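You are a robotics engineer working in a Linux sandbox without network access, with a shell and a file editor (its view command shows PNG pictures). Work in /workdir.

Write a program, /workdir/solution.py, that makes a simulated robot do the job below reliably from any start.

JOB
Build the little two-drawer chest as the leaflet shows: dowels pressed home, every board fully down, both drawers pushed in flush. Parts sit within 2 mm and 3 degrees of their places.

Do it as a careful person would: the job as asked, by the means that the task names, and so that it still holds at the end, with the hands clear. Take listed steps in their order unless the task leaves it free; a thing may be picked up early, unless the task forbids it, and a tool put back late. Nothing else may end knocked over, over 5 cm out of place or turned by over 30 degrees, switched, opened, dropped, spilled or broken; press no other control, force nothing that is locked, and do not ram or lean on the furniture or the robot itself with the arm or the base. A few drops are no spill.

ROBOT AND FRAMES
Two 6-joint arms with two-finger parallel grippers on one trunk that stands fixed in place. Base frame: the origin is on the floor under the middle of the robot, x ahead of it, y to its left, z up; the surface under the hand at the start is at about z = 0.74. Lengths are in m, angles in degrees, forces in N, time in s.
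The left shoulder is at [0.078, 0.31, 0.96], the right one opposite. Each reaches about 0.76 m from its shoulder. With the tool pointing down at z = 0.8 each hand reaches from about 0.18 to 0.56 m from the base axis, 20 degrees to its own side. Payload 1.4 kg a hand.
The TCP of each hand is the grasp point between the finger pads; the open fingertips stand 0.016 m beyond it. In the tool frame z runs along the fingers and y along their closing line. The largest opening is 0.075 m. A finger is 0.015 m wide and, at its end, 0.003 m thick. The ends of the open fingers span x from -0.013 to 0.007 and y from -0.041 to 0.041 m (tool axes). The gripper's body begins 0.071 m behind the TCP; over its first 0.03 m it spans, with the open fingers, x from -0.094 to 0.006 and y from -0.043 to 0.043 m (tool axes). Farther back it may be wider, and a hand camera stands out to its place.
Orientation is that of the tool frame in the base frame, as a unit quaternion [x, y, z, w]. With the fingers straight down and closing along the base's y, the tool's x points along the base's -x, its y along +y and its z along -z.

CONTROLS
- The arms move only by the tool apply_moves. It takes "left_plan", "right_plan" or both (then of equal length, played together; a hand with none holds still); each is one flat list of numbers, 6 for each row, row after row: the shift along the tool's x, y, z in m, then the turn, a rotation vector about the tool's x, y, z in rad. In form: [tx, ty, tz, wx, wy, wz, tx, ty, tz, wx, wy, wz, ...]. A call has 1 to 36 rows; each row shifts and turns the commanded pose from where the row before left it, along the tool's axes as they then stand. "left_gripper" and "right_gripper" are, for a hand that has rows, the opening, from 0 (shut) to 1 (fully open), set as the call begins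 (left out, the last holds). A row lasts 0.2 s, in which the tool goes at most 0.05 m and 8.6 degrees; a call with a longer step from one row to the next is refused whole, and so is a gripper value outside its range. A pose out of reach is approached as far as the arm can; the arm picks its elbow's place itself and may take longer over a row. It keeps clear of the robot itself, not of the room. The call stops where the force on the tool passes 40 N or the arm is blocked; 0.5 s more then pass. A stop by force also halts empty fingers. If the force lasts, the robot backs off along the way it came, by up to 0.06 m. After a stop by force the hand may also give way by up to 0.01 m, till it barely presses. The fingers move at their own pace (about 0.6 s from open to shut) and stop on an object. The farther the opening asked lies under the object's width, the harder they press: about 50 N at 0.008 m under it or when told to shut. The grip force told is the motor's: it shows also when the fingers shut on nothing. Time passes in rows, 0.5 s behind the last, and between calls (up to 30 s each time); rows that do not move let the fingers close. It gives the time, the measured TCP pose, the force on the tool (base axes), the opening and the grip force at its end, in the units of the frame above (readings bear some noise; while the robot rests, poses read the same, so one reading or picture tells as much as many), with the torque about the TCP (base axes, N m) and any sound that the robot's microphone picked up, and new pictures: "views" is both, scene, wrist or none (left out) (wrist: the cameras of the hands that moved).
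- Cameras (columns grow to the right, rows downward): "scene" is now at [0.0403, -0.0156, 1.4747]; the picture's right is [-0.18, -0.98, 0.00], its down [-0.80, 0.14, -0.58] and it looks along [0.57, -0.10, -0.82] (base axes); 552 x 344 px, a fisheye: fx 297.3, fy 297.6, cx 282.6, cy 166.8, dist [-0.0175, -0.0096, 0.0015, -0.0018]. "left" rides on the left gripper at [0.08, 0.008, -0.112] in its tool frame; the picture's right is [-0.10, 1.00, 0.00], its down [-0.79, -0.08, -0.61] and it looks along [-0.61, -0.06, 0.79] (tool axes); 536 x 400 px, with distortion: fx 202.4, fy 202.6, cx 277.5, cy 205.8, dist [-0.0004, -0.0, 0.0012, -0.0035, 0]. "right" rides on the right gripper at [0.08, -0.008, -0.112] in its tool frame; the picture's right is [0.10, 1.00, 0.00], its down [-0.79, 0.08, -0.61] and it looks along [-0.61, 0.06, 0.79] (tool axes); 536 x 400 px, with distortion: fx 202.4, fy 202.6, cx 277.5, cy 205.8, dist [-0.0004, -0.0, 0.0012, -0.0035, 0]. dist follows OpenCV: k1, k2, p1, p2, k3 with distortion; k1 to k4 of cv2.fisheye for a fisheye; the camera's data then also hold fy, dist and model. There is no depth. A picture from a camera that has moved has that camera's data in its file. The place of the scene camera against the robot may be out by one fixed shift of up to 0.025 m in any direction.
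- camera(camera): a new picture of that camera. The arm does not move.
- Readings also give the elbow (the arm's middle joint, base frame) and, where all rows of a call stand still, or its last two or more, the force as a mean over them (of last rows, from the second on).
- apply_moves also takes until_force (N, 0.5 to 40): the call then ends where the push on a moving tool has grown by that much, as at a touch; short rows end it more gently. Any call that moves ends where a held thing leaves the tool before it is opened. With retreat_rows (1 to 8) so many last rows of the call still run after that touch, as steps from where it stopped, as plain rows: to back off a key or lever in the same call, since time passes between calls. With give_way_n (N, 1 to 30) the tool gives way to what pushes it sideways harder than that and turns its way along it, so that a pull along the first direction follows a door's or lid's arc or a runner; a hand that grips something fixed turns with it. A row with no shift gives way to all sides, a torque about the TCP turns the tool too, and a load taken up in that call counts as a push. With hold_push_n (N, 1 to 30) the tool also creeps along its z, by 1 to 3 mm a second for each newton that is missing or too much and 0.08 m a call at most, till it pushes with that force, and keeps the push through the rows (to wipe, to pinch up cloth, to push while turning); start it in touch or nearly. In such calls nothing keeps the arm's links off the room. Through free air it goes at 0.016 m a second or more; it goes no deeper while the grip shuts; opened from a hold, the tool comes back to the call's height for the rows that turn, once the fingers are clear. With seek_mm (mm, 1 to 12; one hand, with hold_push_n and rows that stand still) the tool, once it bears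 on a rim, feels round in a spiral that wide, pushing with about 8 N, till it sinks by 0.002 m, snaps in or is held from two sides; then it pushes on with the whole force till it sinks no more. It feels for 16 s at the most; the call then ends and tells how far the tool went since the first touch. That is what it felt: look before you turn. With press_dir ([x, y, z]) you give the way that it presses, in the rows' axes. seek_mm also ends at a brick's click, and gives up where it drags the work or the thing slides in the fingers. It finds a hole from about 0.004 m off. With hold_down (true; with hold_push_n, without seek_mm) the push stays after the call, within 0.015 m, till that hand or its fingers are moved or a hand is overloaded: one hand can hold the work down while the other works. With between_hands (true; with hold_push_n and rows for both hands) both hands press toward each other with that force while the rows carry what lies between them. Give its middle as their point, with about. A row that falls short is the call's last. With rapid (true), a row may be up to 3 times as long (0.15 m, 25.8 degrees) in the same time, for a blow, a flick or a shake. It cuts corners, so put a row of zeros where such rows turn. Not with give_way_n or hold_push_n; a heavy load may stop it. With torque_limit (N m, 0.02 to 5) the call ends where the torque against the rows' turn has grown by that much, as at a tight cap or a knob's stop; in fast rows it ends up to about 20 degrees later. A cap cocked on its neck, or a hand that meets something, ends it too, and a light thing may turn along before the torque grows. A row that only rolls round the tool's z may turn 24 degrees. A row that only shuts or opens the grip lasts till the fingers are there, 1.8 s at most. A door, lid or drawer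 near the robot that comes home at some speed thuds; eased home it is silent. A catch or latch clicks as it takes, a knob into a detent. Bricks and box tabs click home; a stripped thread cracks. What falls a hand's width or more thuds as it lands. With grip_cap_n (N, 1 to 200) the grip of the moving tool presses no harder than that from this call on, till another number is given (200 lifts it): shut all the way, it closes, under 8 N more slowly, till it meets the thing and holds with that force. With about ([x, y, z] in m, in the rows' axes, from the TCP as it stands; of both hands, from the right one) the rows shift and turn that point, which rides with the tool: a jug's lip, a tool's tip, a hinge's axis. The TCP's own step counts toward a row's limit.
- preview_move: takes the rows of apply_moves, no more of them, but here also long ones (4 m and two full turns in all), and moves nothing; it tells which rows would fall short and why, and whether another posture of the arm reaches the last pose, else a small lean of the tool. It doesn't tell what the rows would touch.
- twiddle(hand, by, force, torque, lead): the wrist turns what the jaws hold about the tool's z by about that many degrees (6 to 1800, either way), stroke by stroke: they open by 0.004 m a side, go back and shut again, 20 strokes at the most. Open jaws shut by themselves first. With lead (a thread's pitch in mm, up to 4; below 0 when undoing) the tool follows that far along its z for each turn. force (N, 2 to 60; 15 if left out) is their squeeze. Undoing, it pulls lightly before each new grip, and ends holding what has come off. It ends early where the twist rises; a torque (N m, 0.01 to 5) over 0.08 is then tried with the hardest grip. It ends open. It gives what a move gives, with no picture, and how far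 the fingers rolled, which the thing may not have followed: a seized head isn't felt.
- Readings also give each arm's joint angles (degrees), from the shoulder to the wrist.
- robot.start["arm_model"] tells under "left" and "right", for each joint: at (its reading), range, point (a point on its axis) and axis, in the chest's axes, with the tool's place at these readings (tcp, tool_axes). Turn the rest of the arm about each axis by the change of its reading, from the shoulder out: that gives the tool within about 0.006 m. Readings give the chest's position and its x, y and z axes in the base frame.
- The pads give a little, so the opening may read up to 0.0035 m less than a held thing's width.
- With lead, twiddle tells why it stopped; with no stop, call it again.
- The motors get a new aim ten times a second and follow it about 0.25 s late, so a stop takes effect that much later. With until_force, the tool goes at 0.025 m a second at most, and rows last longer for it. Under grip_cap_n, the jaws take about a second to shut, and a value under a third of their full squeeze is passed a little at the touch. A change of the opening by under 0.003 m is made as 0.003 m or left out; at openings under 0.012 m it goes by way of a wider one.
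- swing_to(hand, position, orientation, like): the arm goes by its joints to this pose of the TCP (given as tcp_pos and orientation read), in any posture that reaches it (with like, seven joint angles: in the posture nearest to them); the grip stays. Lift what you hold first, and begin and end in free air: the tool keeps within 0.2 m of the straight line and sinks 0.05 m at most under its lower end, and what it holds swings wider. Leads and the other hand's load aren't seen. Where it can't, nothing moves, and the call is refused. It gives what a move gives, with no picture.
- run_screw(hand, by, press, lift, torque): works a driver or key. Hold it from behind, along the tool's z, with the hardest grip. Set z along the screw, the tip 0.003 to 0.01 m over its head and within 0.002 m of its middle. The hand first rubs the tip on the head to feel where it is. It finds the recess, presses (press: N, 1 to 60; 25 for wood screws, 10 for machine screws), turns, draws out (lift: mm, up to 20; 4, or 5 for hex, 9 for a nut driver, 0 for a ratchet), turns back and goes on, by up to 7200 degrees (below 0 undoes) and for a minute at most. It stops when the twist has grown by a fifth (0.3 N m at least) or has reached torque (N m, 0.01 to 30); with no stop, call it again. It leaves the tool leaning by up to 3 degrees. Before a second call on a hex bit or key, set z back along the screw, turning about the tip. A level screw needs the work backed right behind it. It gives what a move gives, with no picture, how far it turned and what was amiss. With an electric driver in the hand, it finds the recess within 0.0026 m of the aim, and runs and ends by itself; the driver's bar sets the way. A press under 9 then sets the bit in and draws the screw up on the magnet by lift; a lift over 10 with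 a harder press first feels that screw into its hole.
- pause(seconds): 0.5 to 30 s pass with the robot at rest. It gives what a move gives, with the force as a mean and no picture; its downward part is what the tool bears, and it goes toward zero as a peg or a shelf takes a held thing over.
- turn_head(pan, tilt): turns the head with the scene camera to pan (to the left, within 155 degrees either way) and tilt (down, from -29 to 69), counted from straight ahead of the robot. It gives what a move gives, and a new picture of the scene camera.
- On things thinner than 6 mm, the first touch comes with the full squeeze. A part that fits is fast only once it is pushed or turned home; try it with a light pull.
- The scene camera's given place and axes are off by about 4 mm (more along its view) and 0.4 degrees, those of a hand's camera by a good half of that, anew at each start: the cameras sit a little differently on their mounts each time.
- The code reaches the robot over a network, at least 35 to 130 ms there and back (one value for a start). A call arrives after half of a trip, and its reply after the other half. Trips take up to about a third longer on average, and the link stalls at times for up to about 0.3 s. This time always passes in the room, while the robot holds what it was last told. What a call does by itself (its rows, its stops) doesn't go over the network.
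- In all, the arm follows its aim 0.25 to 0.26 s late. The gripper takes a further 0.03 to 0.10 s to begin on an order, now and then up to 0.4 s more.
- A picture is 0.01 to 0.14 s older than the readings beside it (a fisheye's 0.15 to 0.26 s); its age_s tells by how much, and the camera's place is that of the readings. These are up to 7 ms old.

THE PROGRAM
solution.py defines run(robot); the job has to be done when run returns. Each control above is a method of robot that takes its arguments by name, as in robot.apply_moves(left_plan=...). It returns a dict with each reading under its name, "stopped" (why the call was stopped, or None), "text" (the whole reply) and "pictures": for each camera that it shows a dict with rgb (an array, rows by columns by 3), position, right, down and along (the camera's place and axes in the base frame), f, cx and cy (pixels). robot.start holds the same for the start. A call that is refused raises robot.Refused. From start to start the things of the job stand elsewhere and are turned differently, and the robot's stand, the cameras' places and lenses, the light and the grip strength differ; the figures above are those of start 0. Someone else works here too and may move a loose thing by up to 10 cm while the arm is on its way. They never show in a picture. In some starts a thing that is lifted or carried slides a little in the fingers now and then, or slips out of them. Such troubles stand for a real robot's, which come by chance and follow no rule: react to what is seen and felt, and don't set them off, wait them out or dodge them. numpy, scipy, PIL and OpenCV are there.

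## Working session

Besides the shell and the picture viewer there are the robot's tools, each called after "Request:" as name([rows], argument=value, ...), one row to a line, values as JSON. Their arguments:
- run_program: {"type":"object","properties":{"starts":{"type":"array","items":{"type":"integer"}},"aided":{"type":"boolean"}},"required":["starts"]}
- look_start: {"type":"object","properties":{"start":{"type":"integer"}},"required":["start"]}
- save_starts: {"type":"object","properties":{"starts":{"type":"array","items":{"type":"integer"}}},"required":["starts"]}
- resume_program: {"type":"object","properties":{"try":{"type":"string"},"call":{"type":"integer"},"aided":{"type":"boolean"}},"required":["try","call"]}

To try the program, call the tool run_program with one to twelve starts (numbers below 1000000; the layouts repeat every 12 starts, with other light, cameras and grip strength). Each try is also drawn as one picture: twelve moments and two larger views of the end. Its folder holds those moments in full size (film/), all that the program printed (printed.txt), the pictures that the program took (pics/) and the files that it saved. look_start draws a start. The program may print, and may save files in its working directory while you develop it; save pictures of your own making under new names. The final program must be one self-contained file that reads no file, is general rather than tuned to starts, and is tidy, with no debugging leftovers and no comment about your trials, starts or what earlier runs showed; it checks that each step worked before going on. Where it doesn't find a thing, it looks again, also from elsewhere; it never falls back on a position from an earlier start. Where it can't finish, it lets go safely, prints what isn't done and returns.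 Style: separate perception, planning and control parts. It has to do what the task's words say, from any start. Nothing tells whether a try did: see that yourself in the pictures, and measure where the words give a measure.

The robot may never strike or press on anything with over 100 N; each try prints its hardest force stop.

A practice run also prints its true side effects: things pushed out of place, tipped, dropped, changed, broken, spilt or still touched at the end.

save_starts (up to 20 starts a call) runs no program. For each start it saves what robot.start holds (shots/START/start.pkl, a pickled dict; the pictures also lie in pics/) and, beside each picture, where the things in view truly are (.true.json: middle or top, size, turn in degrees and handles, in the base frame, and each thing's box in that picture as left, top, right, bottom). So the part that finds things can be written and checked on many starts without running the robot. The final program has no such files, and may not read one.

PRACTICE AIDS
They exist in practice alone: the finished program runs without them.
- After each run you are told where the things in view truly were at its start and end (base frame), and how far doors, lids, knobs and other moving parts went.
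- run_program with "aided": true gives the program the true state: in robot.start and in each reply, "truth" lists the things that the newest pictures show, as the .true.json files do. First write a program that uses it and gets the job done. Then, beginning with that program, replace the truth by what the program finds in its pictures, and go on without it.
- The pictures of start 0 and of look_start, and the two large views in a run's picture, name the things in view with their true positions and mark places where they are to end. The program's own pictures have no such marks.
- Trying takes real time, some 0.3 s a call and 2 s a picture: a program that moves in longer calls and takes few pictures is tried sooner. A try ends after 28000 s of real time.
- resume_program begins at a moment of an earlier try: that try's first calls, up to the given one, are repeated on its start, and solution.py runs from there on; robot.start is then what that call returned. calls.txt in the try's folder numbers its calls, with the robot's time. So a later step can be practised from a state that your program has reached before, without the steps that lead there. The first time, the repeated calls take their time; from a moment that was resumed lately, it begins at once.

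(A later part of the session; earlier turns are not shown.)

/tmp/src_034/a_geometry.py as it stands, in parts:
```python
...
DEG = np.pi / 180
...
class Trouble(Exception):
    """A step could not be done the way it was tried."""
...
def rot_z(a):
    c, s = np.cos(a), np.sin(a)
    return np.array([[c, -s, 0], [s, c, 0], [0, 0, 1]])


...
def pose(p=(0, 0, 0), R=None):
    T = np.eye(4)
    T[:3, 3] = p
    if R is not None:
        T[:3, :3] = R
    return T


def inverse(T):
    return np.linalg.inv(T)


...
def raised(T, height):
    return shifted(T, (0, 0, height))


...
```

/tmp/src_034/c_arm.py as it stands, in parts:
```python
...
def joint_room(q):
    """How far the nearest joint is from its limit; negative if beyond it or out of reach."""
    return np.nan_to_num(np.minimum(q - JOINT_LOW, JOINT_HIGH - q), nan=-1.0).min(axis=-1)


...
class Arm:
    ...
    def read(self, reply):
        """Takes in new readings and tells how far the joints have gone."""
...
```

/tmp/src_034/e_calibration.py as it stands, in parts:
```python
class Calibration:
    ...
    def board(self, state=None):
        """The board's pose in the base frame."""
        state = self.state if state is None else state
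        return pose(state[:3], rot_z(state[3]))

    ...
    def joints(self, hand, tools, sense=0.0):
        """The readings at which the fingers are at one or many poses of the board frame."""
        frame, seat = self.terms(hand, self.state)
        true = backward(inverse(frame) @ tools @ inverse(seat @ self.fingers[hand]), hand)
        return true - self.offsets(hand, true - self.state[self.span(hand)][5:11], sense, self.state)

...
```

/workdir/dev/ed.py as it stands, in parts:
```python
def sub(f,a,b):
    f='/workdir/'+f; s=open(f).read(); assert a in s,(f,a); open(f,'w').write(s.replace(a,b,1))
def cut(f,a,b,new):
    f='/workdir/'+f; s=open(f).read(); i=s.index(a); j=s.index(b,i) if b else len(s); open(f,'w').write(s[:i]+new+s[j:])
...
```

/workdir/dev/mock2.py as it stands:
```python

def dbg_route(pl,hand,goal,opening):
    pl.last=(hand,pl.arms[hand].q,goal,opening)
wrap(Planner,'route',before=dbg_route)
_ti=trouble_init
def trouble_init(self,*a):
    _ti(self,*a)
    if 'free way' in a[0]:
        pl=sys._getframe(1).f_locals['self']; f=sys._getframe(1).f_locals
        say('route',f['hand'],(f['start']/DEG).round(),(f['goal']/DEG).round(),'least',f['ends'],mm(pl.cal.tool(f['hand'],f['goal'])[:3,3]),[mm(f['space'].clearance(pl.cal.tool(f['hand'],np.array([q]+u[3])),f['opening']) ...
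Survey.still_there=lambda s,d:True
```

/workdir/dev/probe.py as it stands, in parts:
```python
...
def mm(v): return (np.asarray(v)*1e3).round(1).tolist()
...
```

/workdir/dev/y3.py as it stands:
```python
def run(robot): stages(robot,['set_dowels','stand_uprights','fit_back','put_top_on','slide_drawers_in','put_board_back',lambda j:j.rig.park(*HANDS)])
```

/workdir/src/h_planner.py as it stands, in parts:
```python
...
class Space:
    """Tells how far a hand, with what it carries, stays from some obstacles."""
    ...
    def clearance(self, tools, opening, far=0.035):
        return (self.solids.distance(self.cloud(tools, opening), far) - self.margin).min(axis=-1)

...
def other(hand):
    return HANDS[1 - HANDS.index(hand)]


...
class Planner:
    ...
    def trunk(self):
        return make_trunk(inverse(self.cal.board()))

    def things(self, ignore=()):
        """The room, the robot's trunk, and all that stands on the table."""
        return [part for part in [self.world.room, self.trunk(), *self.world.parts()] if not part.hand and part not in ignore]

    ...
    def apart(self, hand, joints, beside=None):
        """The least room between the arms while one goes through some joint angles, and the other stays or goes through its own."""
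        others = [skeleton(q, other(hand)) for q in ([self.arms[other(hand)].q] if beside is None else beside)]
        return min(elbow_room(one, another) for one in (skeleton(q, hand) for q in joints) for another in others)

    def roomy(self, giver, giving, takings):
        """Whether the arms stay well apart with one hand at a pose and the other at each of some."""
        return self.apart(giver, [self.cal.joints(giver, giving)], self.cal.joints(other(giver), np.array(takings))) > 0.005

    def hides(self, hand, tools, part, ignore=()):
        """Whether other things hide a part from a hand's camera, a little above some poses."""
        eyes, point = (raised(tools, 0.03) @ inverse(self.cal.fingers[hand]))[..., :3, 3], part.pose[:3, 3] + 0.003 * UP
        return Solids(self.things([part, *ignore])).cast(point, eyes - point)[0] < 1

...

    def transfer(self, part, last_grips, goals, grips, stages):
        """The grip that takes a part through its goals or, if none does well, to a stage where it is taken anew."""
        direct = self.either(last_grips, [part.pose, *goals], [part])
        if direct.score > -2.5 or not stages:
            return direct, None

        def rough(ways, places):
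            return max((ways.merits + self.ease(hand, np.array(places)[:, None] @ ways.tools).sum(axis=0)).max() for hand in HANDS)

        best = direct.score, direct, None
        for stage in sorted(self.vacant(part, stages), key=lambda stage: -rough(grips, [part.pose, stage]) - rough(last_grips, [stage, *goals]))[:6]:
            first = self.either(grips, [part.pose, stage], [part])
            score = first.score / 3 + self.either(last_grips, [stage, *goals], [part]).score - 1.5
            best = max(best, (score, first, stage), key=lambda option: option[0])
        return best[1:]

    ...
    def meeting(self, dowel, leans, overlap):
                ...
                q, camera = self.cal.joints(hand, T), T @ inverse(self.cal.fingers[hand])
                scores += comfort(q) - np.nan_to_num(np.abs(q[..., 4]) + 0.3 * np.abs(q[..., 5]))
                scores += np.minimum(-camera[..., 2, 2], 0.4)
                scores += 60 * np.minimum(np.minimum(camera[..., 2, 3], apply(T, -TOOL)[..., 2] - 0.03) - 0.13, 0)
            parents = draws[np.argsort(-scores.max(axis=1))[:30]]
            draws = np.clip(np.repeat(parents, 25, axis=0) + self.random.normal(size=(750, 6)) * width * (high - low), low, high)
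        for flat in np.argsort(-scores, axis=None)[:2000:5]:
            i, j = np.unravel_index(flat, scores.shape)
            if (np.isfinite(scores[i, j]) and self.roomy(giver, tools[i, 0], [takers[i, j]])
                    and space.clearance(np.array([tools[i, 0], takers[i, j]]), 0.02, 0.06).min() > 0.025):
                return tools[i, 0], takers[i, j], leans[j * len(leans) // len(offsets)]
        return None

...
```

```bash
cd /workdir; cat dev/env.py; cat dev/hooks.py | head -120; ls /tmp/mock6; grep -n "pass_on\|== take back" /tmp/mock*/log.txt | cut -c1-160 | head -30
```

```text
import glob as _g
for _f in sorted(_g.glob('/workdir/src/[a-z]_*.py'))+['/workdir/dev/dbg.py']: exec(compile(open(_f).read(),_f,'exec'))
def offline():
    g=globals(); exec(open('/workdir/dev/probe.py').read(),g); import types
    g['P']=types.SimpleNamespace(n=0,t=0,truth=[]); m=types.ModuleType('<run_path>'); m.__dict__.update(g); sys.modules['<run_path>']=m
def show(d): return mm(d.pose[:3,3])
def pose_txt(T): return mm(T[:3,3]),(rotvec(T[:3,:3])/DEG).round(1).tolist()
def rel(s,p): return pose_txt(inverse(s.world.chest.pose)@p.pose)
def hooks():
    for n in ('lay_out','hand_over','insert','drive'):
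        wrap(Dowelling,n,before=lambda s,*a,n=n:say('==',n,*[(d.hand,mm(d.grip[:3,3]),d.grip[:3,2].round(2).tolist(),mm(s.overlap(d))) for d in a[:1]],*a[1:2]))
    for n in ('pick','nudge'):
        wrap(Dowelling,n,before=lambda s,d,c,*a,n=n:say('==',n,show(d),true_of(d)[0],c.hand,round(c.score,1),*a,'known',len(s.world.loose_dowels()),'empty',len(s.empty)))
    wrap(Survey,'find_dowels',lambda s,r,*a,**k:say('dowels',[(show(d),true_of(d)[0]) for d in s.world.loose_dowels()]))
    wrap(Rig,'set_fingers',lambda s,r,h,o,**k:say('fingers',h[0],mm(o),mm(r),'tip',mm(apply(s.tool(h),TIP_MIDDLE))))
    wrap(Rig,'press',lambda s,r,h,*a,**k:say('press',h[0],a,r,P.force[h],mm(apply(s.tool(h),TIP_MIDDLE)),[pose_txt(d.pose) for d in s.world.parts() if d.hand]))
    def bd(s,r,d,start,f):
        foot=apply(d.pose,DOWEL_END); h=min(s.empty,key=lambda h:np.linalg.norm(s.mouth(h)-foot))
        say('bear',d.hand[0],f,'foot',mm(foot-s.mouth(h)),'tilt',(d.pose[:2,2]/DEG).round(1).tolist(),P.force[d.hand],s.rig.snaps,'true',true_of(d),true_of(s.world.chest))
    wrap(Dowelling,'bear_down',bd)
    def lk(s,r,*h):
        if 'insert' in [sys._getframe(i).f_code.co_name for i in (2,3)] and sys._getframe(2).f_code.co_name in ('insert','g'):
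            d=s.world.load(h[0]); foot=apply(inverse(s.world.chest.pose)@d.pose,DOWEL_END)/MM; hole=min(HOLES,key=lambda h:np.linalg.norm(foot[:2]-h))
            say('entry',d.hand[0],(foot-[*hole,17]).round(1).tolist(),'tilt',(d.pose[:2,2]/DEG).round(1).tolist(),P.force[d.hand],true_of(d),true_of(s.world.chest))
    wrap(Rig,'look',lk)
    wrap(Bench,'take',before=lambda s,p,c,*a:say('== take',p.name,pose_txt(p.pose),true_of(p),c.hand,round(c.score,1),mm(c.tool[:3,3]),c.tool[:3,2].round(2)))
    wrap(Bench,'pass_on',before=lambda s,p,c:say('== pass_on',p.name,c.hand,round(c.score,1),mm(c.tool[:3,3]),c.tool[:3,2].round(2)))
    wrap(Bench,'set_down',before=lambda s,p,T:say('== set_down',p.name,pose_txt(T)))
    wrap(Bench,'hover',lambda s,r,p,*a,**k:say('hover',p.name,rel(s,p),true_of(p),'q',(s.rig.arms[p.hand].q/DEG).round().tolist()))
    wrap(Bench,'push_down',before=lambda s,p,f:say('== push_down',mm(p),f))
    wrap(Carcass,'misfit',lambda s,r,p,*a:say('== misfit',p.name,mm(r),rel(s,p),true_of(p),'chest',pose_txt(s.chest.pose),true_of(s.chest)))
    wrap(Carcass,'lower',lambda s,r,p,pl,h,*a:say('lower',p.name,mm(h),'stays',mm(r),rel(s,p),P.force[p.hand]))
    wrap(Planner,'vantage',lambda s,r,h,p,*a:say('vantage',h[0],p.name,mm(r[1]),r[0] is not None and mm((r[0]@inverse(s.cal.fingers[h]))[:3,3])))
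    wrap(Survey,'relocate',lambda s,r:say('== relocated',[(p.name,pose_txt(p.pose)) for p in s.world.drawers+[s.world.top]]),lambda s:say('== relocate',[p.name for p in s.world.parts() if p.lost]))
    wrap(Drawers,'push',before=lambda s,p,proud:say('== push',mm(proud),rel(s,p),true_of(p),true_of(s.chest)))
    wrap(Drawers,'pull',before=lambda s,p:say('== pull',rel(s,p),true_of(p),true_of(s.chest)))
    wrap(Chest,'join',before=lambda s,p,T:say('== join',p.name,pose_txt(inverse(s.pose)@p.pose),true_of(p),pose_txt(s.pose),true_of(s)))
    wrap(Bench,'slide_board',lambda s,r,g:say('== slid',mm(g[:2,3]),mm(s.cal.board()[:2,3]),true_board() is not None and pose_txt(true_board())))
    wrap(Rig,'glide',lambda s,r,h,*a,**k:[say('glide',d.name,pose_txt(inverse(s.world.chest.pose)@d.pose) if d.name=='drawer' else mm(apply(inverse(s.world.chest.pose)@d.pose,BACK_FEET)-np.array([0.057,0,0.092])),P.force[h]) for d in s.world.parts() if d.hand==h and d.name in ('drawer','back') and len(a)>1 and a[1]<0.005])
    wrap(Rig,'follow',lambda s,r,paths,*a,**k:len(paths)==2 and s.world.room and say('both',[mm(s.tool(h)[:3,3]) for h in HANDS],P.force))
    wrap(Rig,'move',lambda s,r,h,*a,**k:r or say('wary',h[0],mm(s.tool(h)[:3,3])))
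    wrap(Job,'next_stop',lambda s,r,g,*a:say('next_stop',mm(g[:2,3]),r is not None and mm(r[:2,3]),[round(s.rig.plan.handle(h,np.eye(4)).score,1) for h in HANDS]))
    wrap(Job,'recover',before=lambda s:say('== recover','' if sys.exc_info()[0] is Trouble else traceback.format_exc()))
    wrap(Survey,'recognise',lambda s,r,pic,p,*a:say('== recognise',p.name,pic.hand,r,pose_txt(p.pose),true_of(p)))
    wrap(Survey,'still_there',lambda s,r,d:say('== still_there',show(d),r))
    wrap(Rig,'forget_command',before=lambda s,*h:len(h)==1 and sys._getframe(2).f_code.co_name=='move' and say('DESYNC',h,((s.arms[h[0]].command-s.arms[h[0]].q)/DEG).round(1)))
def stages(robot,names,ck=None):
    instrument(robot); hooks(); name=''
    try:
        job=load(ck) if ck else Job(P)
        if not ck: job.survey.begin()
        for name in names:
            (getattr(job,name) if isinstance(name,str) else lambda:name(job))(); name=getattr(name,'__name__',name); keep(job,name); print(name,P.n,round(P.t),end='; ')
    except Exception: say(traceback.format_exc()); print('FAILED',name,traceback.format_exc()[-200:])
    finally: finish()
log.pkl
log.txt
/tmp/mock0/log.txt:321:[941 1572s] == take back ([0.0, 322.0, 0.0], [0.0, 0.0, 0.0]) (None,) left -3.1 [27.2, 0.0, 67.3] [ 0.64  0.   -0.77]
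/tmp/mock1/log.txt:320:[933 1537s] == take back ([0.0, 322.0, 0.0], [0.0, 0.0, 0.0]) (None,) left -2.2 [28.6, 0.0, 68.3] [ 0.56  0.   -0.83]
/tmp/mock10/log.txt:278:[808 1388s] == take back ([0.0, 322.0, 0.0], [0.0, 0.0, 0.0]) (None,) left -2.6 [-87.5, 0.0, 71.0] [ 0.  0. -1.]
/tmp/mock10/log.txt:283:[823 1410s] == pass_on back right -2.9 [82.5, -0.0, 69.1] [-0.47  0.   -0.88]
/tmp/mock10/log.txt:286:[826 1414s] == pass_on back right -2.9 [82.5, -0.0, 69.1] [-0.47  0.   -0.88]
/tmp/mock10/log.txt:289:[828 1416s] == pass_on back right -2.9 [82.5, -0.0, 69.1] [-0.47  0.   -0.88]
/tmp/mock10/log.txt:292:[830 1418s] == pass_on back right -2.9 [82.5, -0.0, 69.1] [-0.47  0.   -0.88]
/tmp/mock10/log.txt:295:[832 1420s] == pass_on back right -2.9 [82.5, -0.0, 69.1] [-0.47  0.   -0.88]
/tmp/mock10/log.txt:298:[834 1422s] == pass_on back right -2.9 [82.5, -0.0, 69.1] [-0.47  0.   -0.88]
/tmp/mock10/log.txt:301:[836 1424s] == pass_on back right -2.9 [82.5, -0.0, 69.1] [-0.47  0.   -0.88]
/tmp/mock10/log.txt:314:    self.bench.pass_on(back, self.onward)
/tmp/mock10/log.txt:318:  File "/workdir/solution.py", line 2263, in pass_on
/tmp/mock11/log.txt:318:[932 1575s] == take back ([0.0, 322.0, 0.0], [0.0, 0.0, 0.0]) (None,) left -1.8 [-65.8, 0.0, 70.7] [ 0.21  0.   -0.98]
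/tmp/mock11/log.txt:322:[945 1593s] == pass_on back right -3.2 [72.8, -0.0, 67.3] [-0.64  0.   -0.77]
/tmp/mock3/log.txt:281:[843 1422s] == take back ([0.0, 322.0, 0.0], [0.0, 0.0, 0.0]) (None,) left -2.5 [27.2, 0.0, 67.3] [ 0.64  0.   -0.77]
/tmp/mock4/log.txt:321:[973 1596s] == take back ([0.0, 322.0, 0.0], [0.0, 0.0, 0.0]) (None,) left -1.9 [19.5, 0.0, 70.0] [ 0.34  0.   -0.94]
/tmp/mock5/log.txt:286:[879 1470s] == take back ([0.0, 322.0, 0.0], [0.0, 0.0, 0.0]) (None,) left -1.9 [30.0, 0.0, 69.1] [ 0.47  0.   -0.88]
/tmp/mock6/log.txt:309:[946 1590s] == take back ([0.0, 322.0, 0.0], [0.0, 0.0, 0.0]) (None,) left -2.9 [-100.0, 0.0, 71.0] [ 0.  0. -1.]
/tmp/mock6/log.txt:314:[957 1606s] == pass_on back right -2.6 [70.0, -0.0, 69.1] [-0.47  0.   -0.88]
/tmp/mock6/log.txt:317:[960 1610s] == pass_on back right -2.6 [70.0, -0.0, 69.1] [-0.47  0.   -0.88]
/tmp/mock6/log.txt:320:[962 1612s] == pass_on back right -2.6 [70.0, -0.0, 69.1] [-0.47  0.   -0.88]
/tmp/mock6/log.txt:323:[964 1614s] == pass_on back right -2.6 [70.0, -0.0, 69.1] [-0.47  0.   -0.88]
/tmp/mock6/log.txt:326:[966 1616s] == pass_on back right -2.6 [70.0, -0.0, 69.1] [-0.47  0.   -0.88]
/tmp/mock6/log.txt:329:[968 1618s] == pass_on back right -2.6 [70.0, -0.0, 69.1] [-0.47  0.   -0.88]
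/tmp/mock6/log.txt:332:[970 1620s] == pass_on back right -2.6 [70.0, -0.0, 69.1] [-0.47  0.   -0.88]
/tmp/mock6/log.txt:345:    self.bench.pass_on(back, self.onward)
/tmp/mock6/log.txt:349:  File "/workdir/solution.py", line 2263, in pass_on
/tmp/mock7/log.txt:311:[946 1568s] == take back ([0.0, 322.0, 0.0], [0.0, 0.0, 0.0]) (None,) left -1.9 [30.0, 0.0, 69.1] [ 0.47  0.   -0.88]
/tmp/mock8/log.txt:299:[896 1513s] == take back ([0.0, 322.0, 0.0], [0.0, 0.0, 0.0]) (None,) left -1.8 [-65.8, 0.0, 70.7] [ 0.21  0.   -0.98]
/tmp/mock8/log.txt:304:[907 1528s] == pass_on back right -3.2 [72.8, -0.0, 67.3] [-0.64  0.   -0.77]
```

```bash
cd /workdir; cat dev/mock.py | head -120; grep -n "def keep" -A14 dev/probe.py; grep -n "def load" -A14 dev/probe.py
```

```text
# usage: python3 dev/mock.py layouts... : runs solution.py (dev build) against a kinematic stand-in
import sys,os,pickle
exec(compile(open('/workdir/solution.py').read(),'/workdir/solution.py','exec'))
LAY=pickle.load(open('/tmp/lay.pkl','rb'))
class Mock:
    class Refused(Exception): pass
    def __init__(s,st):
        s.B,s.T,A,s.seats=LAY[st]; s.q={h:A[h]['q'] for h in HANDS}; s.w={h:0.075 for h in HANDS}; s.t=0; s.shut=0.006; s.sink=0.012
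        s.start=s.reply(); s.start['pictures']={h:s.pic(h) for h in HANDS}
    def pic(s,h):
        T=forward(s.q[h],h)@s.seats[h]
        return dict(rgb=np.zeros((400,536,3),np.uint8),f=202,cx=277,cy=205,position=T[:3,3],right=T[:3,0],down=T[:3,1],along=T[:3,2])
    def reply(s):
        r={'t':s.t,'stopped':None,'truth':[]}
        for h in HANDS:
            pl,_,T=chain(s.q[h],h); q=s.q[h]/DEG; sd=-1 if h=='left' else 1
            r.update({h+'_tcp_pos':T[:3,3],h+'_orientation':Rotation.from_matrix(T[:3,:3]).as_quat(),h+'_elbow':pl[2],h+'_width':s.w[h],h+'_wrist_force':[0,0,0],h+'_grasp_force':0,
              h+'_joint angles':[sd*q[0],q[1],0,q[2],q[3],sd*q[4]+90,sd*q[5]]})
        return r
    def apply_moves(s,**k):
        out={}
        for h in HANDS:
            if h+'_plan' in k:
                rows=np.reshape(k[h+'_plan'],(-1,6)); T=forward(s.q[h],h)
                assert 1<=len(rows)<=36 and np.all(np.isfinite(rows)),rows
                if np.linalg.norm(rows[:,:3],axis=1).max()>0.05 or np.linalg.norm(rows[:,3:],axis=1).max()>8.6*DEG: raise s.Refused('long row')
                if 'hold_push_n' in k: rows=np.vstack([rows,np.r_[np.array(k['press_dir'])*s.sink,0,0,0]]); out['heard']='snap'
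                for row in rows:
                    T=T@step_pose(row); q=backward(T,h)
                    if joint_room(q)<-4.5*DEG or apply(T,np.array([[.1,y,-.138] for y in (-.022,.022)]))[:,0].min()<0.155 and 0.1<abs(T[1,3])<0.45: out[h+' hand out of reach']=str(q/DEG); break
                    s.q[h]=q
                if h+'_gripper' in k: s.w[h]=k[h+'_gripper']*0.075 or s.shut
        s.t+=0.2*len(rows)+0.6; return {**s.reply(),**out}
    def swing_to(s,**k): s.t+=0.8; return s.reply()
    def pause(s,seconds): s.t+=seconds; return s.reply()
def m_begin(sv):
    r=P.robot; w=sv.world; sv.cal.set_board(r.B,0,0)
    sv.rig.follow({h:np.linspace(sv.rig.arms[h].q,parked(h),8)[1:] for h in HANDS},0.04)
    for t in r.T:
        if 'drawer' in t['name']: w.drawers.append(make_drawer(inverse(r.B)@pose([*t['centre'][:2],0.749],rot_z((t['yaw']+90)*DEG))@pose([-0.0495,0,0])))
def m_find(sv,*a,**k):
    r=P.robot
    for t in r.T:
        if 'dowel' in t['name'] and not t.get('given'):
            t['given']=1; T=pose(t['centre'],rot_z((t['yaw']+90)*DEG)@rot_y(np.pi/2*(t['tilt']>45))); table=t['foot_top_z'][0]<0.747
            T[2,3]=0.744 if table else 0.753 if t['tilt']>45 else T[2,3]
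            sv.world.dowels.append(make_dowel(inverse(sv.cal.board() if table else r.B)@T))
def m_look(rig,*hands):
    rig.hold_still(*hands); return [None],rig.world.parts()
def m_grip(b,hand,*widths): 
    P.robot.shut=widths[0]-0.001
    if len(widths)==2 and abs(P.robot.dowel.pose[:3,2]@b.rig.tool(hand)[:3,1])>0.9: P.robot.shut=0.028
wrap(Dowelling,'clamp',before=lambda s,h,d:setattr(P.robot,'dowel',d))
def m_nudged(dw,r,d,push):
    d.pose=shifted(d.pose,0.55*(push.end-push.tool)[:3,3]); say('stroke',mm((push.end-push.tool)[:3,3]),'tilt',round(np.arccos(-push.tool[2,2])/DEG),(dw.plan.cal.joints(push.hand,push.tool)/DEG).round())
    if d not in dw.world.dowels: dw.world.dowels.append(d)
wrap(Dowelling,'nudge',m_nudged); wrap(Carcass,'mount',before=lambda s,p,g,pegs:setattr(P.robot,'sink',pegs-0.008))
wrap(Carcass,'thread',before=lambda s,*a:setattr(P.robot,'sink',0.008))
wrap(Carcass,'misfit',before=lambda s,p,g,*a:setattr(p,'pose',s.chest.pose@g))
wrap(Dowelling,'bear_down',lambda s,r,d,st,f:setattr(s.rig,'snaps',s.rig.snaps+((st-s.rig.tool(d.hand))[2,3]>0.005)))
after_look=lambda *a:None
_course=Rig.course; Rig.course=lambda s,h,g,force=0,**k:_course(s,h,g,**k)
Survey.begin=m_begin; Survey.find_dowels=m_find; Survey.update_dowels=lambda *a:None; Rig.look=m_look; wrap(Bench,'grip',before=m_grip)
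if os.path.exists('/workdir/dev/mock2.py'): exec(open('/workdir/dev/mock2.py').read())
keep=lambda *a:None; true_board=lambda:P.robot.B
for st in map(int,sys.argv[1:]):
    sys.stdout.flush()
    if os.fork()==0:
        os.makedirs(f'/tmp/mock{st}',exist_ok=True); os.chdir(f'/tmp/mock{st}'); os.system('rm -f log.txt'); print('layout',st,end=': ')
        run(Mock(st)); sys.stdout.flush(); os._exit(0)
    os.wait()
30:def keep(job,name):
31-    register(); f=open(name+'.ck','wb'); Pk(f).dump((job,P.n)); f.close(); say('checkpoint',name)
32-def load(name):
33-    register(); job,P.n=Un(open('/workdir/runs/'+name+'.ck','rb')).load(); return job
34-def mm(v): return (np.asarray(v)*1e3).round(1).tolist()
35-def true_board():
36-    tb=[t for t in P.truth if 'work board' in t['name']]
37-    if tb: P.B=pose([tb[0]['centre'][0],tb[0]['centre'][1],0.749],rot_z((tb[0]['yaw']+90)*DEG))
38-    return P.__dict__.get('B')
39-def true_of(part):
40-    B=true_board(); key=part.name.split()[-1].replace('chest','plinth'); ts=[t for t in P.truth if key in t['name']]
41-    if B is None or not ts: return None,
42-    cs=[apply(inverse(B),t['centre']) for t in ts]; i=int(np.argmin([np.linalg.norm(c-part.pose[:3,3]) for c in cs]))
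43-    return mm(cs[i]),float(round(ts[i]['yaw']-heading(B)/DEG+90,1)),ts[i]['tilt']
44-def wrap(cls,name,after=None,before=None):
32:def load(name):
33-    register(); job,P.n=Un(open('/workdir/runs/'+name+'.ck','rb')).load(); return job
34-def mm(v): return (np.asarray(v)*1e3).round(1).tolist()
35-def true_board():
36-    tb=[t for t in P.truth if 'work board' in t['name']]
37-    if tb: P.B=pose([tb[0]['centre'][0],tb[0]['centre'][1],0.749],rot_z((tb[0]['yaw']+90)*DEG))
38-    return P.__dict__.get('B')
39-def true_of(part):
40-    B=true_board(); key=part.name.split()[-1].replace('chest','plinth'); ts=[t for t in P.truth if key in t['name']]
41-    if B is None or not ts: return None,
42-    cs=[apply(inverse(B),t['centre']) for t in ts]; i=int(np.argmin([np.linalg.norm(c-part.pose[:3,3]) for c in cs]))
43-    return mm(cs[i]),float(round(ts[i]['yaw']-heading(B)/DEG+90,1)),ts[i]['tilt']
44-def wrap(cls,name,after=None,before=None):
45-    f=getattr(cls,name)
46-    def g(self,*a,**k):
```

```bash
cd /workdir; ls dev/mock2.py 2>/dev/null; cat > dev/mock2.py <<'E'
def _rv(self, part, choice):
    draws = self.random.uniform([-0.15, -0.25, 0.04, -np.pi], [0.15, 0.25, 0.16, np.pi], (4000, 4))
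    places = np.array([pose(draw[:3], rot_z(draw[3])) for draw in draws])
    giving, taking = places @ inverse(part.grip), places @ choice.tool
    rooms = [joint_room(self.cal.joints(hand, tools))
             for hand, tools in ((part.hand, giving), (choice.hand, taking), (choice.hand, raised(taking, 0.05)))]
    giver, taker = Space(self.things(), part), Space(self.things())
    print('board',self.cal.board()[:3,3],'feasible',(np.min(rooms,axis=0)>0).sum())
    for i in np.argsort(-np.min(rooms, axis=0))[:300:6]:
        print((draws[i]*[1e3,1e3,1e3,1/DEG]).round(), round(min(r[i] for r in rooms)/DEG,1), 'apart',mm(self.apart(part.hand,[self.cal.joints(part.hand,giving[i])],self.cal.joints(choice.hand,np.array([taking[i], raised(taking[i], 0.05)])))), mm(giver.clearance(giving[i],0.01)), mm(taker.clearance(taking[i],0.02)), mm(Space([self.trunk()]).clearance(giving[i],0.01)))
    os._exit(0)
Planner.rendezvous=lambda s,*a:(_rv(s,*a))
import builtins,functools
print=functools.partial(builtins.print,flush=True)
E
(python3 dev/mock.py 6 > /tmp/m1.txt 2>&1 & python3 dev/mock.py 10 > /tmp/m2.txt 2>&1; wait); cat /tmp/m1.txt /tmp/m2.txt; grep -n "def elbow_room" -B22 -A12 src/c_arm.py
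```

```text
dev/mock2.py
layout 6: set_dowels 739 1254; stand_uprights 951 1612; board [ 0.3537 -0.0452  0.749 ] feasible 449
[-140.   98.   46. -112.] 32.6 apart -8.7 6.3 -51.6 20.7
[ -61.  114.   48. -110.] 30.2 apart -8.7 -0.6 28.5 28.5
[-53.  45.  47. -88.] 28.6 apart -8.7 2.8 28.5 28.5
[ -87.  145.   65. -103.] 28.0 apart -8.7 24.8 28.5 28.5
[-82. 234.  69. -87.] 26.8 apart -8.7 28.5 28.5 28.5
[-129.  121.   62.  -59.] 26.0 apart -8.7 -46.8 28.5 -46.8
[-124.   82.   75.  -99.] 25.4 apart -8.7 28.5 7.5 28.5
[-76. -25.  44. -69.] 25.2 apart -8.7 2.4 28.5 28.5
[-73.  70.  63. -67.] 24.9 apart -8.7 -2.6 28.5 28.5
[-91. 131.  54. -60.] 24.2 apart -8.7 -5.5 28.5 -4.6
[-111.  153.   73. -118.] 23.2 apart -8.7 28.5 -41.2 28.5
[-148.   59.   89.  -76.] 22.2 apart -8.7 -16.3 11.5 -16.3
[-114.   30.   57. -138.] 21.4 apart -8.7 -9.5 -102.5 28.5
[-78. 172.  95. -76.] 20.8 apart -8.7 28.5 28.5 28.5
[ -86.  170.   97. -111.] 20.3 apart -8.7 28.5 5.7 28.5
[-66. 196.  59. -64.] 19.1 apart -8.7 -5.7 28.5 28.5
[-133.   90.  103.  -61.] 18.6 apart -8.7 -46.2 28.5 -46.2
[ -92.   38.   95. -118.] 18.1 apart -8.7 22.7 -25.2 28.5
[-108. -113.   49.  -79.] 17.3 apart -8.7 -1.5 28.5 23.4
[ 70. 152.  74. -96.] 17.1 apart -8.7 -5.1 28.5 28.5
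[-102.  -46.   63. -120.] 16.5 apart -8.7 -2.7 -45.9 28.5
[-40. -63.  63. -73.] 16.2 apart -8.7 -2.7 28.5 28.5
[  -5.   13.   60. -126.] 15.5 apart -8.7 -3.6 28.5 28.5
[  63.  178.   49. -110.] 15.2 apart -8.7 -6.0 6.5 28.5
[ 56. 120.  89. -89.] 14.9 apart -8.7 -3.2 28.5 28.5
[ -13.  121.  107. -116.] 14.4 apart -8.7 25.3 28.5 28.5
[-90. 106. 125. -74.] 13.9 apart -8.7 28.5 28.5 28.5
[-104.  247.   82.  -64.] 13.5 apart -8.7 -2.9 28.5 -2.9
[-62.  76. 124. -90.] 13.2 apart -8.7 28.5 28.5 28.5
[-145.  -49.   86.  -64.] 13.0 apart -8.7 -55.5 17.3 -55.5
[ -48.  144.  127. -112.] 12.8 apart -8.7 28.5 28.5 28.5
[ -86.  230.  130. -109.] 12.4 apart -8.7 28.5 16.1 28.5
[-91. -67.  56. -60.] 11.9 apart -8.7 -11.5 28.5 -11.5
[ 29. 186. 104. -86.] 11.8 apart -8.7 5.2 28.5 28.5
[-121.   -6.  125. -102.] 11.4 apart -8.7 20.6 -2.9 28.5
[-77. 190.  41. -49.] 11.2 apart -8.7 -18.0 28.1 -18.0
[-118.  215.   52.  -47.] 10.8 apart -8.7 -62.9 28.5 -62.9
[-104.  161.  137.  -86.] 10.5 apart -8.7 28.5 28.5 28.5
[-20. -80.  59. -95.] 10.3 apart -8.7 9.3 28.5 28.5
[ -58. -103.   54. -110.] 10.0 apart -8.7 -5.4 28.5 28.5
[-116.   82.  139.  -63.] 9.8 apart -8.7 -24.4 28.5 -24.4
[  64.   15.   49. -113.] 9.5 apart -8.7 -5.4 28.5 28.5
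[-114.  -71.   98.  -69.] 8.9 apart -8.7 -9.0 28.5 -9.0
[-50. -41. 113. -73.] 8.8 apart -8.7 28.5 28.5 28.5
[-104.  127.  149. -122.] 8.5 apart -8.7 28.5 -47.4 28.5
[   5.   49.   60. -137.] 8.3 apart -8.7 -5.0 18.6 28.5
[ -52.  249.  136. -109.] 8.0 apart -8.7 28.5 28.5 28.5
[  83.  150.   97. -114.] 7.9 apart -8.7 5.5 28.5 28.5
[ -81.   26.   83. -148.] 7.5 apart -8.7 10.0 -90.4 28.5
[-46.  49. 144. -86.] 7.3 apart -8.7 28.5 28.5 28.5
layout 10: set_dowels 582 1011; stand_uprights 791 1354; board [ 0.3505 -0.049   0.749 ] feasible 460
[-77.  71.  42. -92.] 30.5 apart -6.7 2.2 28.5 28.5
[-92. 159.  51. -68.] 29.6 apart -6.7 -0.4 28.5 9.4
[ -75.   91.   53. -108.] 28.4 apart -6.7 5.7 20.4 28.5
[ 47. 167.  40. -93.] 26.9 apart -6.7 -5.0 22.1 28.5
[-94.   5.  44. -93.] 25.6 apart -6.7 3.7 28.5 28.5
[  2. 163.  66. -93.] 24.8 apart -6.7 16.1 28.5 28.5
[-101.   57.   44. -120.] 24.1 apart -6.7 -0.1 -46.4 28.5
[  3.  89.  57. -94.] 23.6 apart -6.7 10.7 18.7 28.5
[-143.   57.   82.  -72.] 22.9 apart -6.7 -28.8 17.7 -28.8
[-102.  146.   52. -125.] 22.2 apart -6.7 12.0 -65.2 28.5
[-120.  174.   78.  -60.] 21.0 apart -6.7 -40.0 28.5 -40.0
[-103.    4.   74. -107.] 20.4 apart -6.7 23.7 -3.3 28.5
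[-51. 222.  97. -96.] 19.6 apart -6.7 28.5 28.5 28.5
[ -7. 239.  97. -90.] 19.3 apart -6.7 22.9 28.5 28.5
[ -68.  129.   52. -127.] 18.7 apart -6.7 0.9 -37.5 28.5
[-100.  -12.   82.  -82.] 18.4 apart -6.7 28.5 28.5 28.5
[-93. 241.  49. -59.] 17.7 apart -6.7 -14.5 28.5 -14.5
[-63.  11.  86. -99.] 16.8 apart -6.7 20.4 28.5 28.5
[ 49.  41.  50. -99.] 16.4 apart -6.7 -2.8 23.6 28.5
[-98.  30.  95. -67.] 16.1 apart -6.7 0.9 28.5 0.9
[  37.   19.   45. -107.] 15.5 apart -6.7 -5.4 28.5 28.5
[-84. -96.  43. -88.] 15.2 apart -6.7 3.3 28.5 28.5
[-98.  32.  75. -58.] 14.6 apart -6.7 -25.4 28.5 -25.4
[-139.  -75.   79.  -95.] 14.4 apart -6.7 8.0 -4.3 8.0
[ -23.  181.  119. -105.] 14.0 apart -6.7 28.5 28.5 28.5
[-132.  116.  100.  -55.] 13.8 apart -6.7 -65.6 28.5 -65.6
[-123.  -59.   70. -115.] 13.6 apart -6.7 -7.0 -52.4 26.1
[-112.  200.   57. -125.] 13.3 apart -6.7 10.9 -75.2 28.5
[ -76.  -17.   93. -110.] 13.0 apart -6.7 27.7 13.3 28.5
[ -26.  -12.   67. -127.] 12.8 apart -6.7 1.8 5.4 28.5
[ -42.   68.   85. -139.] 12.5 apart -6.7 -5.3 -43.9 28.5
[-142.  -33.   66. -128.] 12.2 apart -6.7 -49.9 -105.7 11.9
[-36. 211.  79. -67.] 11.8 apart -6.7 14.2 28.5 28.5
[ 47. 123.  92. -79.] 11.6 apart -6.7 -0.4 28.5 28.5
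[-41.  -1. 105. -81.] 11.1 apart -6.7 28.5 28.5 28.5
[-89. -93.  70. -72.] 10.8 apart -6.7 23.7 28.5 23.7
[-108.  -72.   93.  -82.] 10.6 apart -6.7 27.4 28.5 27.4
[-100.  127.  131. -140.] 10.4 apart -6.7 -0.5 -103.8 28.5
[ -69.  141.  138. -117.] 10.0 apart -6.7 28.5 -5.8 28.5
[ -74.  -33.   81. -146.] 9.7 apart -6.7 -8.1 -91.8 28.5
[ -90.  159.  141. -103.] 9.6 apart -6.7 28.5 27.4 28.5
[-135.  -84.   92. -109.] 9.3 apart -6.7 -7.1 -43.0 13.4
[ -56.  142.   92. -134.] 9.0 apart -6.7 26.6 -44.7 28.5
[-137.  167.  136.  -84.] 8.7 apart -6.7 2.5 16.2 2.5
[ -39.  160.  144. -106.] 8.4 apart -6.7 28.5 28.5 28.5
[-77.  46. 140. -84.] 8.2 apart -6.7 28.5 28.5 28.5
[-139.  -39.   52.  -52.] 8.0 apart -6.7 -81.7 28.5 -81.7
[ 61. 208.  77. -88.] 7.8 apart -6.7 -7.2 27.6 28.5
[-85. -93.  84. -87.] 7.4 apart -6.7 22.8 28.5 28.5
[-129.  150.  149. -113.] 7.2 apart -6.7 15.9 -52.2 21.0
64-    q = np.array([side * angles[0], angles[1], angles[3], angles[4], side * (angles[5] - 90), side * angles[6]]) * DEG
65-    places, axes, tool = chain(q, hand)
66-    elbow = np.cross(axes, places[2] - places).T * [1, 1, 0, 0, 0, 0]
67-    turn = Rotation.from_quat(reply[hand + '_orientation']).as_matrix() @ tool[:3, :3].T
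68-    J = np.vstack([np.eye(6), jacobian(q, hand), elbow[:2]])
69-    gap = np.r_[np.zeros(6), reply[hand + '_tcp_pos'] - tool[:3, 3], rotvec(turn), (reply[hand + '_elbow'] - places[2])[:2]]
70-    weight = 1 / np.r_[[0.04 * DEG] * 6, [0.06 * MM] * 3, [0.05 * DEG] * 3, [0.12 * MM] * 2]
71-    return q + np.linalg.lstsq(J * weight[:, None], gap * weight, rcond=None)[0]
72-
73-
74-def joint_room(q):
75-    """How far the nearest joint is from its limit; negative if beyond it or out of reach."""
76-    return np.nan_to_num(np.minimum(q - JOINT_LOW, JOINT_HIGH - q), nan=-1.0).min(axis=-1)
77-
78-
79-def skeleton(q, hand):
80-    """Points along an arm's two long links, and then along its wrist and hand."""
81-    places, _, tool = chain(q, hand)
82-    joints = np.vstack([places[1:5], apply(tool, [[-0.044, 0, -0.04]])])
83-    return np.vstack([np.linspace(joints[:-1], joints[1:], 6, axis=1).reshape(-1, 3), apply(tool, [[0.07, 0, -0.125]])])
84-
85-
86:def elbow_room(one, another):
87-    """How much more room than they need two skeletons, up to their hands, leave for the other arm; an elbow needs the most."""
88-    gaps = np.linalg.norm(one[:, None] - another, axis=2)
89-    gaps = np.minimum(gaps, gaps.T).min(axis=1)
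90-    return min(gaps[:18].min() - 0.13, gaps[5] - 0.185)
91-
92-
93-def tool_axes(azimuth, tilt, roll=0.0):
94-    """Fingers down, tilted forward toward the azimuth with the camera underneath, then rolled."""
95-    return rot_z(azimuth) @ rot_y(-tilt) @ np.diag([-1.0, 1, -1]) @ rot_z(roll)
96-
97-
98-# Along a finger, in millimetres: z in the tool frame, x of its back edge, its thickness.
```

```bash
cd /workdir; rm dev/mock2.py; grep -h "pass_on" runs/03[0-4]*/log.txt -B0 | cut -c1-120 | sort | awk '{print}' | head -40; for f in runs/03[0-4]*/log.txt; do grep -q pass_on $f && (echo $f; grep "== take back" $f | cut -c1-200| sed 's/.*) left/left/'); done; sed -n 1,62p src/c_arm.py
```

```text
--
--
--
--
--
--
[635 1249s] == pass_on back right -3.8 [97.8, -0.0, 67.3] [-0.64  0.   -0.77]
[671 1305s] == pass_on back right -3.8 [97.8, -0.0, 67.3] [-0.64  0.   -0.77]
[714 1382s] == pass_on back right -3.8 [97.8, -0.0, 67.3] [-0.64  0.   -0.77]
[718 1422s] == pass_on back right -3.2 [72.8, -0.0, 67.3] [-0.64  0.   -0.77]
[720 1469s] == pass_on back right -3.8 [97.8, -0.0, 67.3] [-0.64  0.   -0.77]
[770 1417s] == pass_on back right -3.2 [72.8, -0.0, 67.3] [-0.64  0.   -0.77]
[998 1979s] == pass_on back right -3.2 [72.8, -0.0, 67.3] [-0.64  0.   -0.77]
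runs/030_start102/log.txt
left -1.1 [-40.8, 0.0, 70.7] [ 0.21  0.   -0.98]
runs/030_start104/log.txt
left -1.1 [-40.8, 0.0, 70.7] [ 0.21  0.   -0.98]
runs/030_start106/log.txt
left -2.6 [-87.5, 0.0, 71.0] [ 0.  0. -1.]
runs/030_start107/log.txt
left -1.8 [-65.8, 0.0, 70.7] [ 0.21  0.   -0.98]
runs/034_start116/log.txt
left -1.3 [-40.8, 0.0, 70.7] [ 0.21  0.   -0.98]
runs/034_start118/log.txt
left -1.1 [-40.8, 0.0, 70.7] [ 0.21  0.   -0.98]
[698 1418s] == take back ([142.9, 2.2, 17.5], [0.2, -0.5, -90.5]) ([142.0, -2.0, 54.0], -1.0, 0) right -2.2 [35.3, -0.0, 67.3] [-0.64  0.   -0.77]
runs/034_start119/log.txt
left -1.8 [-65.8, 0.0, 70.7] [ 0.21  0.   -0.98]


# ======================================================================================
# The arms: kinematics in the robot's base frame, and the shape of a hand
# ======================================================================================

SHOULDER = {'left': np.array([0.06, 0.3, 0.96]), 'right': np.array([0.06, -0.3, 0.96])}
SHOULDER_OUT, UPPER_ARM, FOREARM, FOREARM_BEND, WRIST = 0.0191, 0.264, 0.2531, 0.2398, 0.0748
TOOL = np.array([0.0441, 0, 0.1654])
JOINT_LOW = np.array([-120, -60, 36, -81, -80, -110]) * DEG
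JOINT_HIGH = np.array([120, 105, 165, 81, 80, 110]) * DEG
STIFFNESS = np.array([350, 350, 350, 20, 20, 20.0])
STICKING = np.array([0.06, 0.28, 0.1, 0.45, 0.4, 0.38]) * DEG
FULL_OPENING = 0.075
TIP = 0.016


def chain(q, hand):
    """The joints' places and axes, and the tool's pose."""
    R1 = rot_z(q[0])
    R2, R3, R4 = R1 @ rot_y(q[1]), R1 @ rot_y(q[1] + q[2] - FOREARM_BEND), R1 @ rot_y(q[1] + q[2] + q[3])
    R6 = R4 @ rot_x(q[4]) @ rot_z(q[5])
    shoulder = SHOULDER[hand] + SHOULDER_OUT * R1[:, 0]
    elbow = shoulder + UPPER_ARM * R2[:, 2]
    wrist = elbow + FOREARM * R3[:, 2]
    hub = wrist + WRIST * R4[:, 2]
    places = np.array([SHOULDER[hand], shoulder, elbow, wrist, hub, hub])
    axes = np.array([R1[:, 2], R1[:, 1], R1[:, 1], R1[:, 1], R4[:, 0], R6[:, 2]])
    return places, axes, pose(hub + R6 @ TOOL, R6)


def forward(q, hand):
    return chain(q, hand)[2]


def jacobian(q, hand, point=(0, 0, 0)):
    """Shift and turn (base axes) of a point of the tool for a turn of each joint."""
    places, axes, tool = chain(q, hand)
    return np.vstack([np.cross(axes, apply(tool, point) - places).T, axes.T])


def backward(T, hand):
    """Joint angles for one or many tool poses; NaN beyond the arm's length."""
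    R = T[..., :3, :3]
    hub = T[..., :3, 3] - R @ TOOL - SHOULDER[hand]
    q0 = np.arctan2(hub[..., 1], hub[..., 0])
    c, s = np.cos(q0)[..., None], np.sin(q0)[..., None]
    ahead, aside = c * R[..., 0, :] + s * R[..., 1, :], c * R[..., 1, :] - s * R[..., 0, :]
    pitch = np.arctan2(ahead[..., 2], R[..., 2, 2]) % (2 * np.pi)
    out = np.hypot(hub[..., 0], hub[..., 1]) - SHOULDER_OUT - WRIST * np.sin(pitch)
    up = hub[..., 2] - WRIST * np.cos(pitch)
    cosine = (out ** 2 + up ** 2 - UPPER_ARM ** 2 - FOREARM ** 2) / (2 * UPPER_ARM * FOREARM)
    bend = np.where(np.abs(cosine) < 1, np.arccos(np.clip(cosine, -1, 1)), np.nan)
    q1 = np.arctan2(out, up) - np.arctan2(FOREARM * np.sin(bend), UPPER_ARM + FOREARM * np.cos(bend))
    q2 = bend + FOREARM_BEND
    return np.stack([q0, q1, q2, pitch - q1 - q2, -np.arcsin(np.clip(aside[..., 2], -1, 1)),
                     np.arctan2(aside[..., 0], aside[..., 1])], axis=-1)


def read_joints(reply, hand):
    """Joint angles that agree best with the rounded readings of joints, elbow and tool."""
    angles = reply[hand + '_joint angles']
```

```bash
cd /workdir; cat > /tmp/e.py <<'E'
exec(open('/workdir/dev/ed.py').read())
cut(H,"        giver, taker = Space(self.things(), part), Space(self.things())\n","    def transfer(","""        giver, taker = Space(self.things(), part), Space(self.things())
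        free = [i for i in np.argsort(-np.min(rooms, axis=0))[:300] if min(room[i] for room in rooms) > 0
                and min(giver.clearance(giving[i], 0.01), taker.clearance(taking[i], 0.02)) > 0.02]
        if not free:
            raise Trouble(f'the hands find no place to pass the {part.name}')
        return places[max(free, key=lambda i: round(min(self.spare(part.hand, giving[i], [taking[i], raised(taking[i], 0.05)]), 0.005), 3))]

""")
cut(H,"    def roomy(","    def hides(","""    def spare(self, giver, giving, takings):
        \"\"\"The room between the arms with one hand at a pose and the other at each of some.\"\"\"
        return self.apart(giver, [self.cal.joints(giver, giving)], self.cal.joints(other(giver), np.array(takings)))

""")
sub(H,"self.roomy(giver, tools[i, 0], [takers[i, j]])","self.spare(giver, tools[i, 0], [takers[i, j]]) > 0.005")
E
cat dev/ed.py; python3 /tmp/e.py; grep -n "roomy\|spare" src/*.py; sed -n '/def rendezvous/,/def transfer/p' src/h_planner.py
```

```text
def sub(f,a,b):
    f='/workdir/'+f; s=open(f).read(); assert a in s,(f,a); open(f,'w').write(s.replace(a,b,1))
def cut(f,a,b,new):
    f='/workdir/'+f; s=open(f).read(); i=s.index(a); j=s.index(b,i) if b else len(s); open(f,'w').write(s[:i]+new+s[j:])
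import glob as _g
for _f in _g.glob('/workdir/src/[a-z]_*.py'): globals()[_f.split('/')[-1][0].upper()]='src/'+_f.split('/')[-1]
src/g_grips.py:91:    the pads, and the spare opening.
src/g_grips.py:93:    azimuth, tilt, lean, along, across, spare = settings
src/g_grips.py:97:    opening = 0.008 * axis[0] + 0.029 * axis[1] + spare
src/g_grips.py:100:    tolerance = min(spare / 2 - abs(across) + 0.001, half - abs(along) + 0.001 + 0.008 * axis[0] ** 2)
src/h_planner.py:107:    def spare(self, giver, giving, takings):
src/h_planner.py:246:        return places[max(free, key=lambda i: round(min(self.spare(part.hand, giving[i], [taking[i], raised(taking[i], 0.05)]), 0.005), 3))]
src/h_planner.py:365:            if (np.isfinite(scores[i, j]) and self.spare(giver, tools[i, 0], [takers[i, j]]) > 0.005
src/l_dowels.py:111:                spare = better - max(worth + 2, -7)
src/l_dowels.py:112:                for place, choice in self.plan.asides(part, dowel.pose[:3, 3]) if spare > 0 else ():
src/l_dowels.py:115:                    if loss < min(spare, 1) + 0.5:
    def rendezvous(self, part, choice):
        """Where a held part is best offered to the other hand, upright."""
        draws = self.random.uniform([-0.15, -0.25, 0.04, -np.pi], [0.15, 0.25, 0.16, np.pi], (4000, 4))
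        places = np.array([pose(draw[:3], rot_z(draw[3])) for draw in draws])
        giving, taking = places @ inverse(part.grip), places @ choice.tool
        rooms = [joint_room(self.cal.joints(hand, tools))
                 for hand, tools in ((part.hand, giving), (choice.hand, taking), (choice.hand, raised(taking, 0.05)))]
        giver, taker = Space(self.things(), part), Space(self.things())
        free = [i for i in np.argsort(-np.min(rooms, axis=0))[:300] if min(room[i] for room in rooms) > 0
                and min(giver.clearance(giving[i], 0.01), taker.clearance(taking[i], 0.02)) > 0.02]
        if not free:
            raise Trouble(f'the hands find no place to pass the {part.name}')
        return places[max(free, key=lambda i: round(min(self.spare(part.hand, giving[i], [taking[i], raised(taking[i], 0.05)]), 0.005), 3))]

    def transfer(self, part, last_grips, goals, grips, stages):
```

```bash
cd /workdir; sed -i 's/def spare(self/def between(self/; s/self\.spare(/self.between(/g' src/h_planner.py; dev/mk.sh dev/y3.py; (timeout 570 python3 dev/mock.py 6 8 > /tmp/m1.txt 2>&1 & timeout 570 python3 dev/mock.py 10 11 > /tmp/m2.txt 2>&1; wait); cat /tmp/m1.txt /tmp/m2.txt | grep -v '^ \|^$' | cut -c1-200
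```

```text
layout 6: set_dowels 739 1254; stand_uprights 951 1612; fit_back 1031 1758; put_top_on 1085 1847; slide_drawers_in 1279 2188; put_board_back 1315 2246; <lambda> 1317 2255; calls 1317 t 2254.6000000000
layout 8: set_dowels 661 1116; stand_uprights 909 1520; fit_back 991 1667; put_top_on 1041 1752; slide_drawers_in 1235 2081; put_board_back 1269 2143; <lambda> 1271 2152; calls 1271 t 2152.00000000000
layout 10: set_dowels 582 1011; stand_uprights 791 1354; fit_back 880 1519; put_top_on 933 1606; slide_drawers_in 1129 1936; put_board_back 1165 1994; <lambda> 1167 2003; calls 1167 t 2003.00000000000
layout 11: set_dowels 710 1216; stand_uprights 917 1566; fit_back 997 1713; put_top_on 1049 1805; slide_drawers_in 1243 2138; put_board_back 1281 2207; <lambda> 1283 2216; calls 1283 t 2216.0000000000
```

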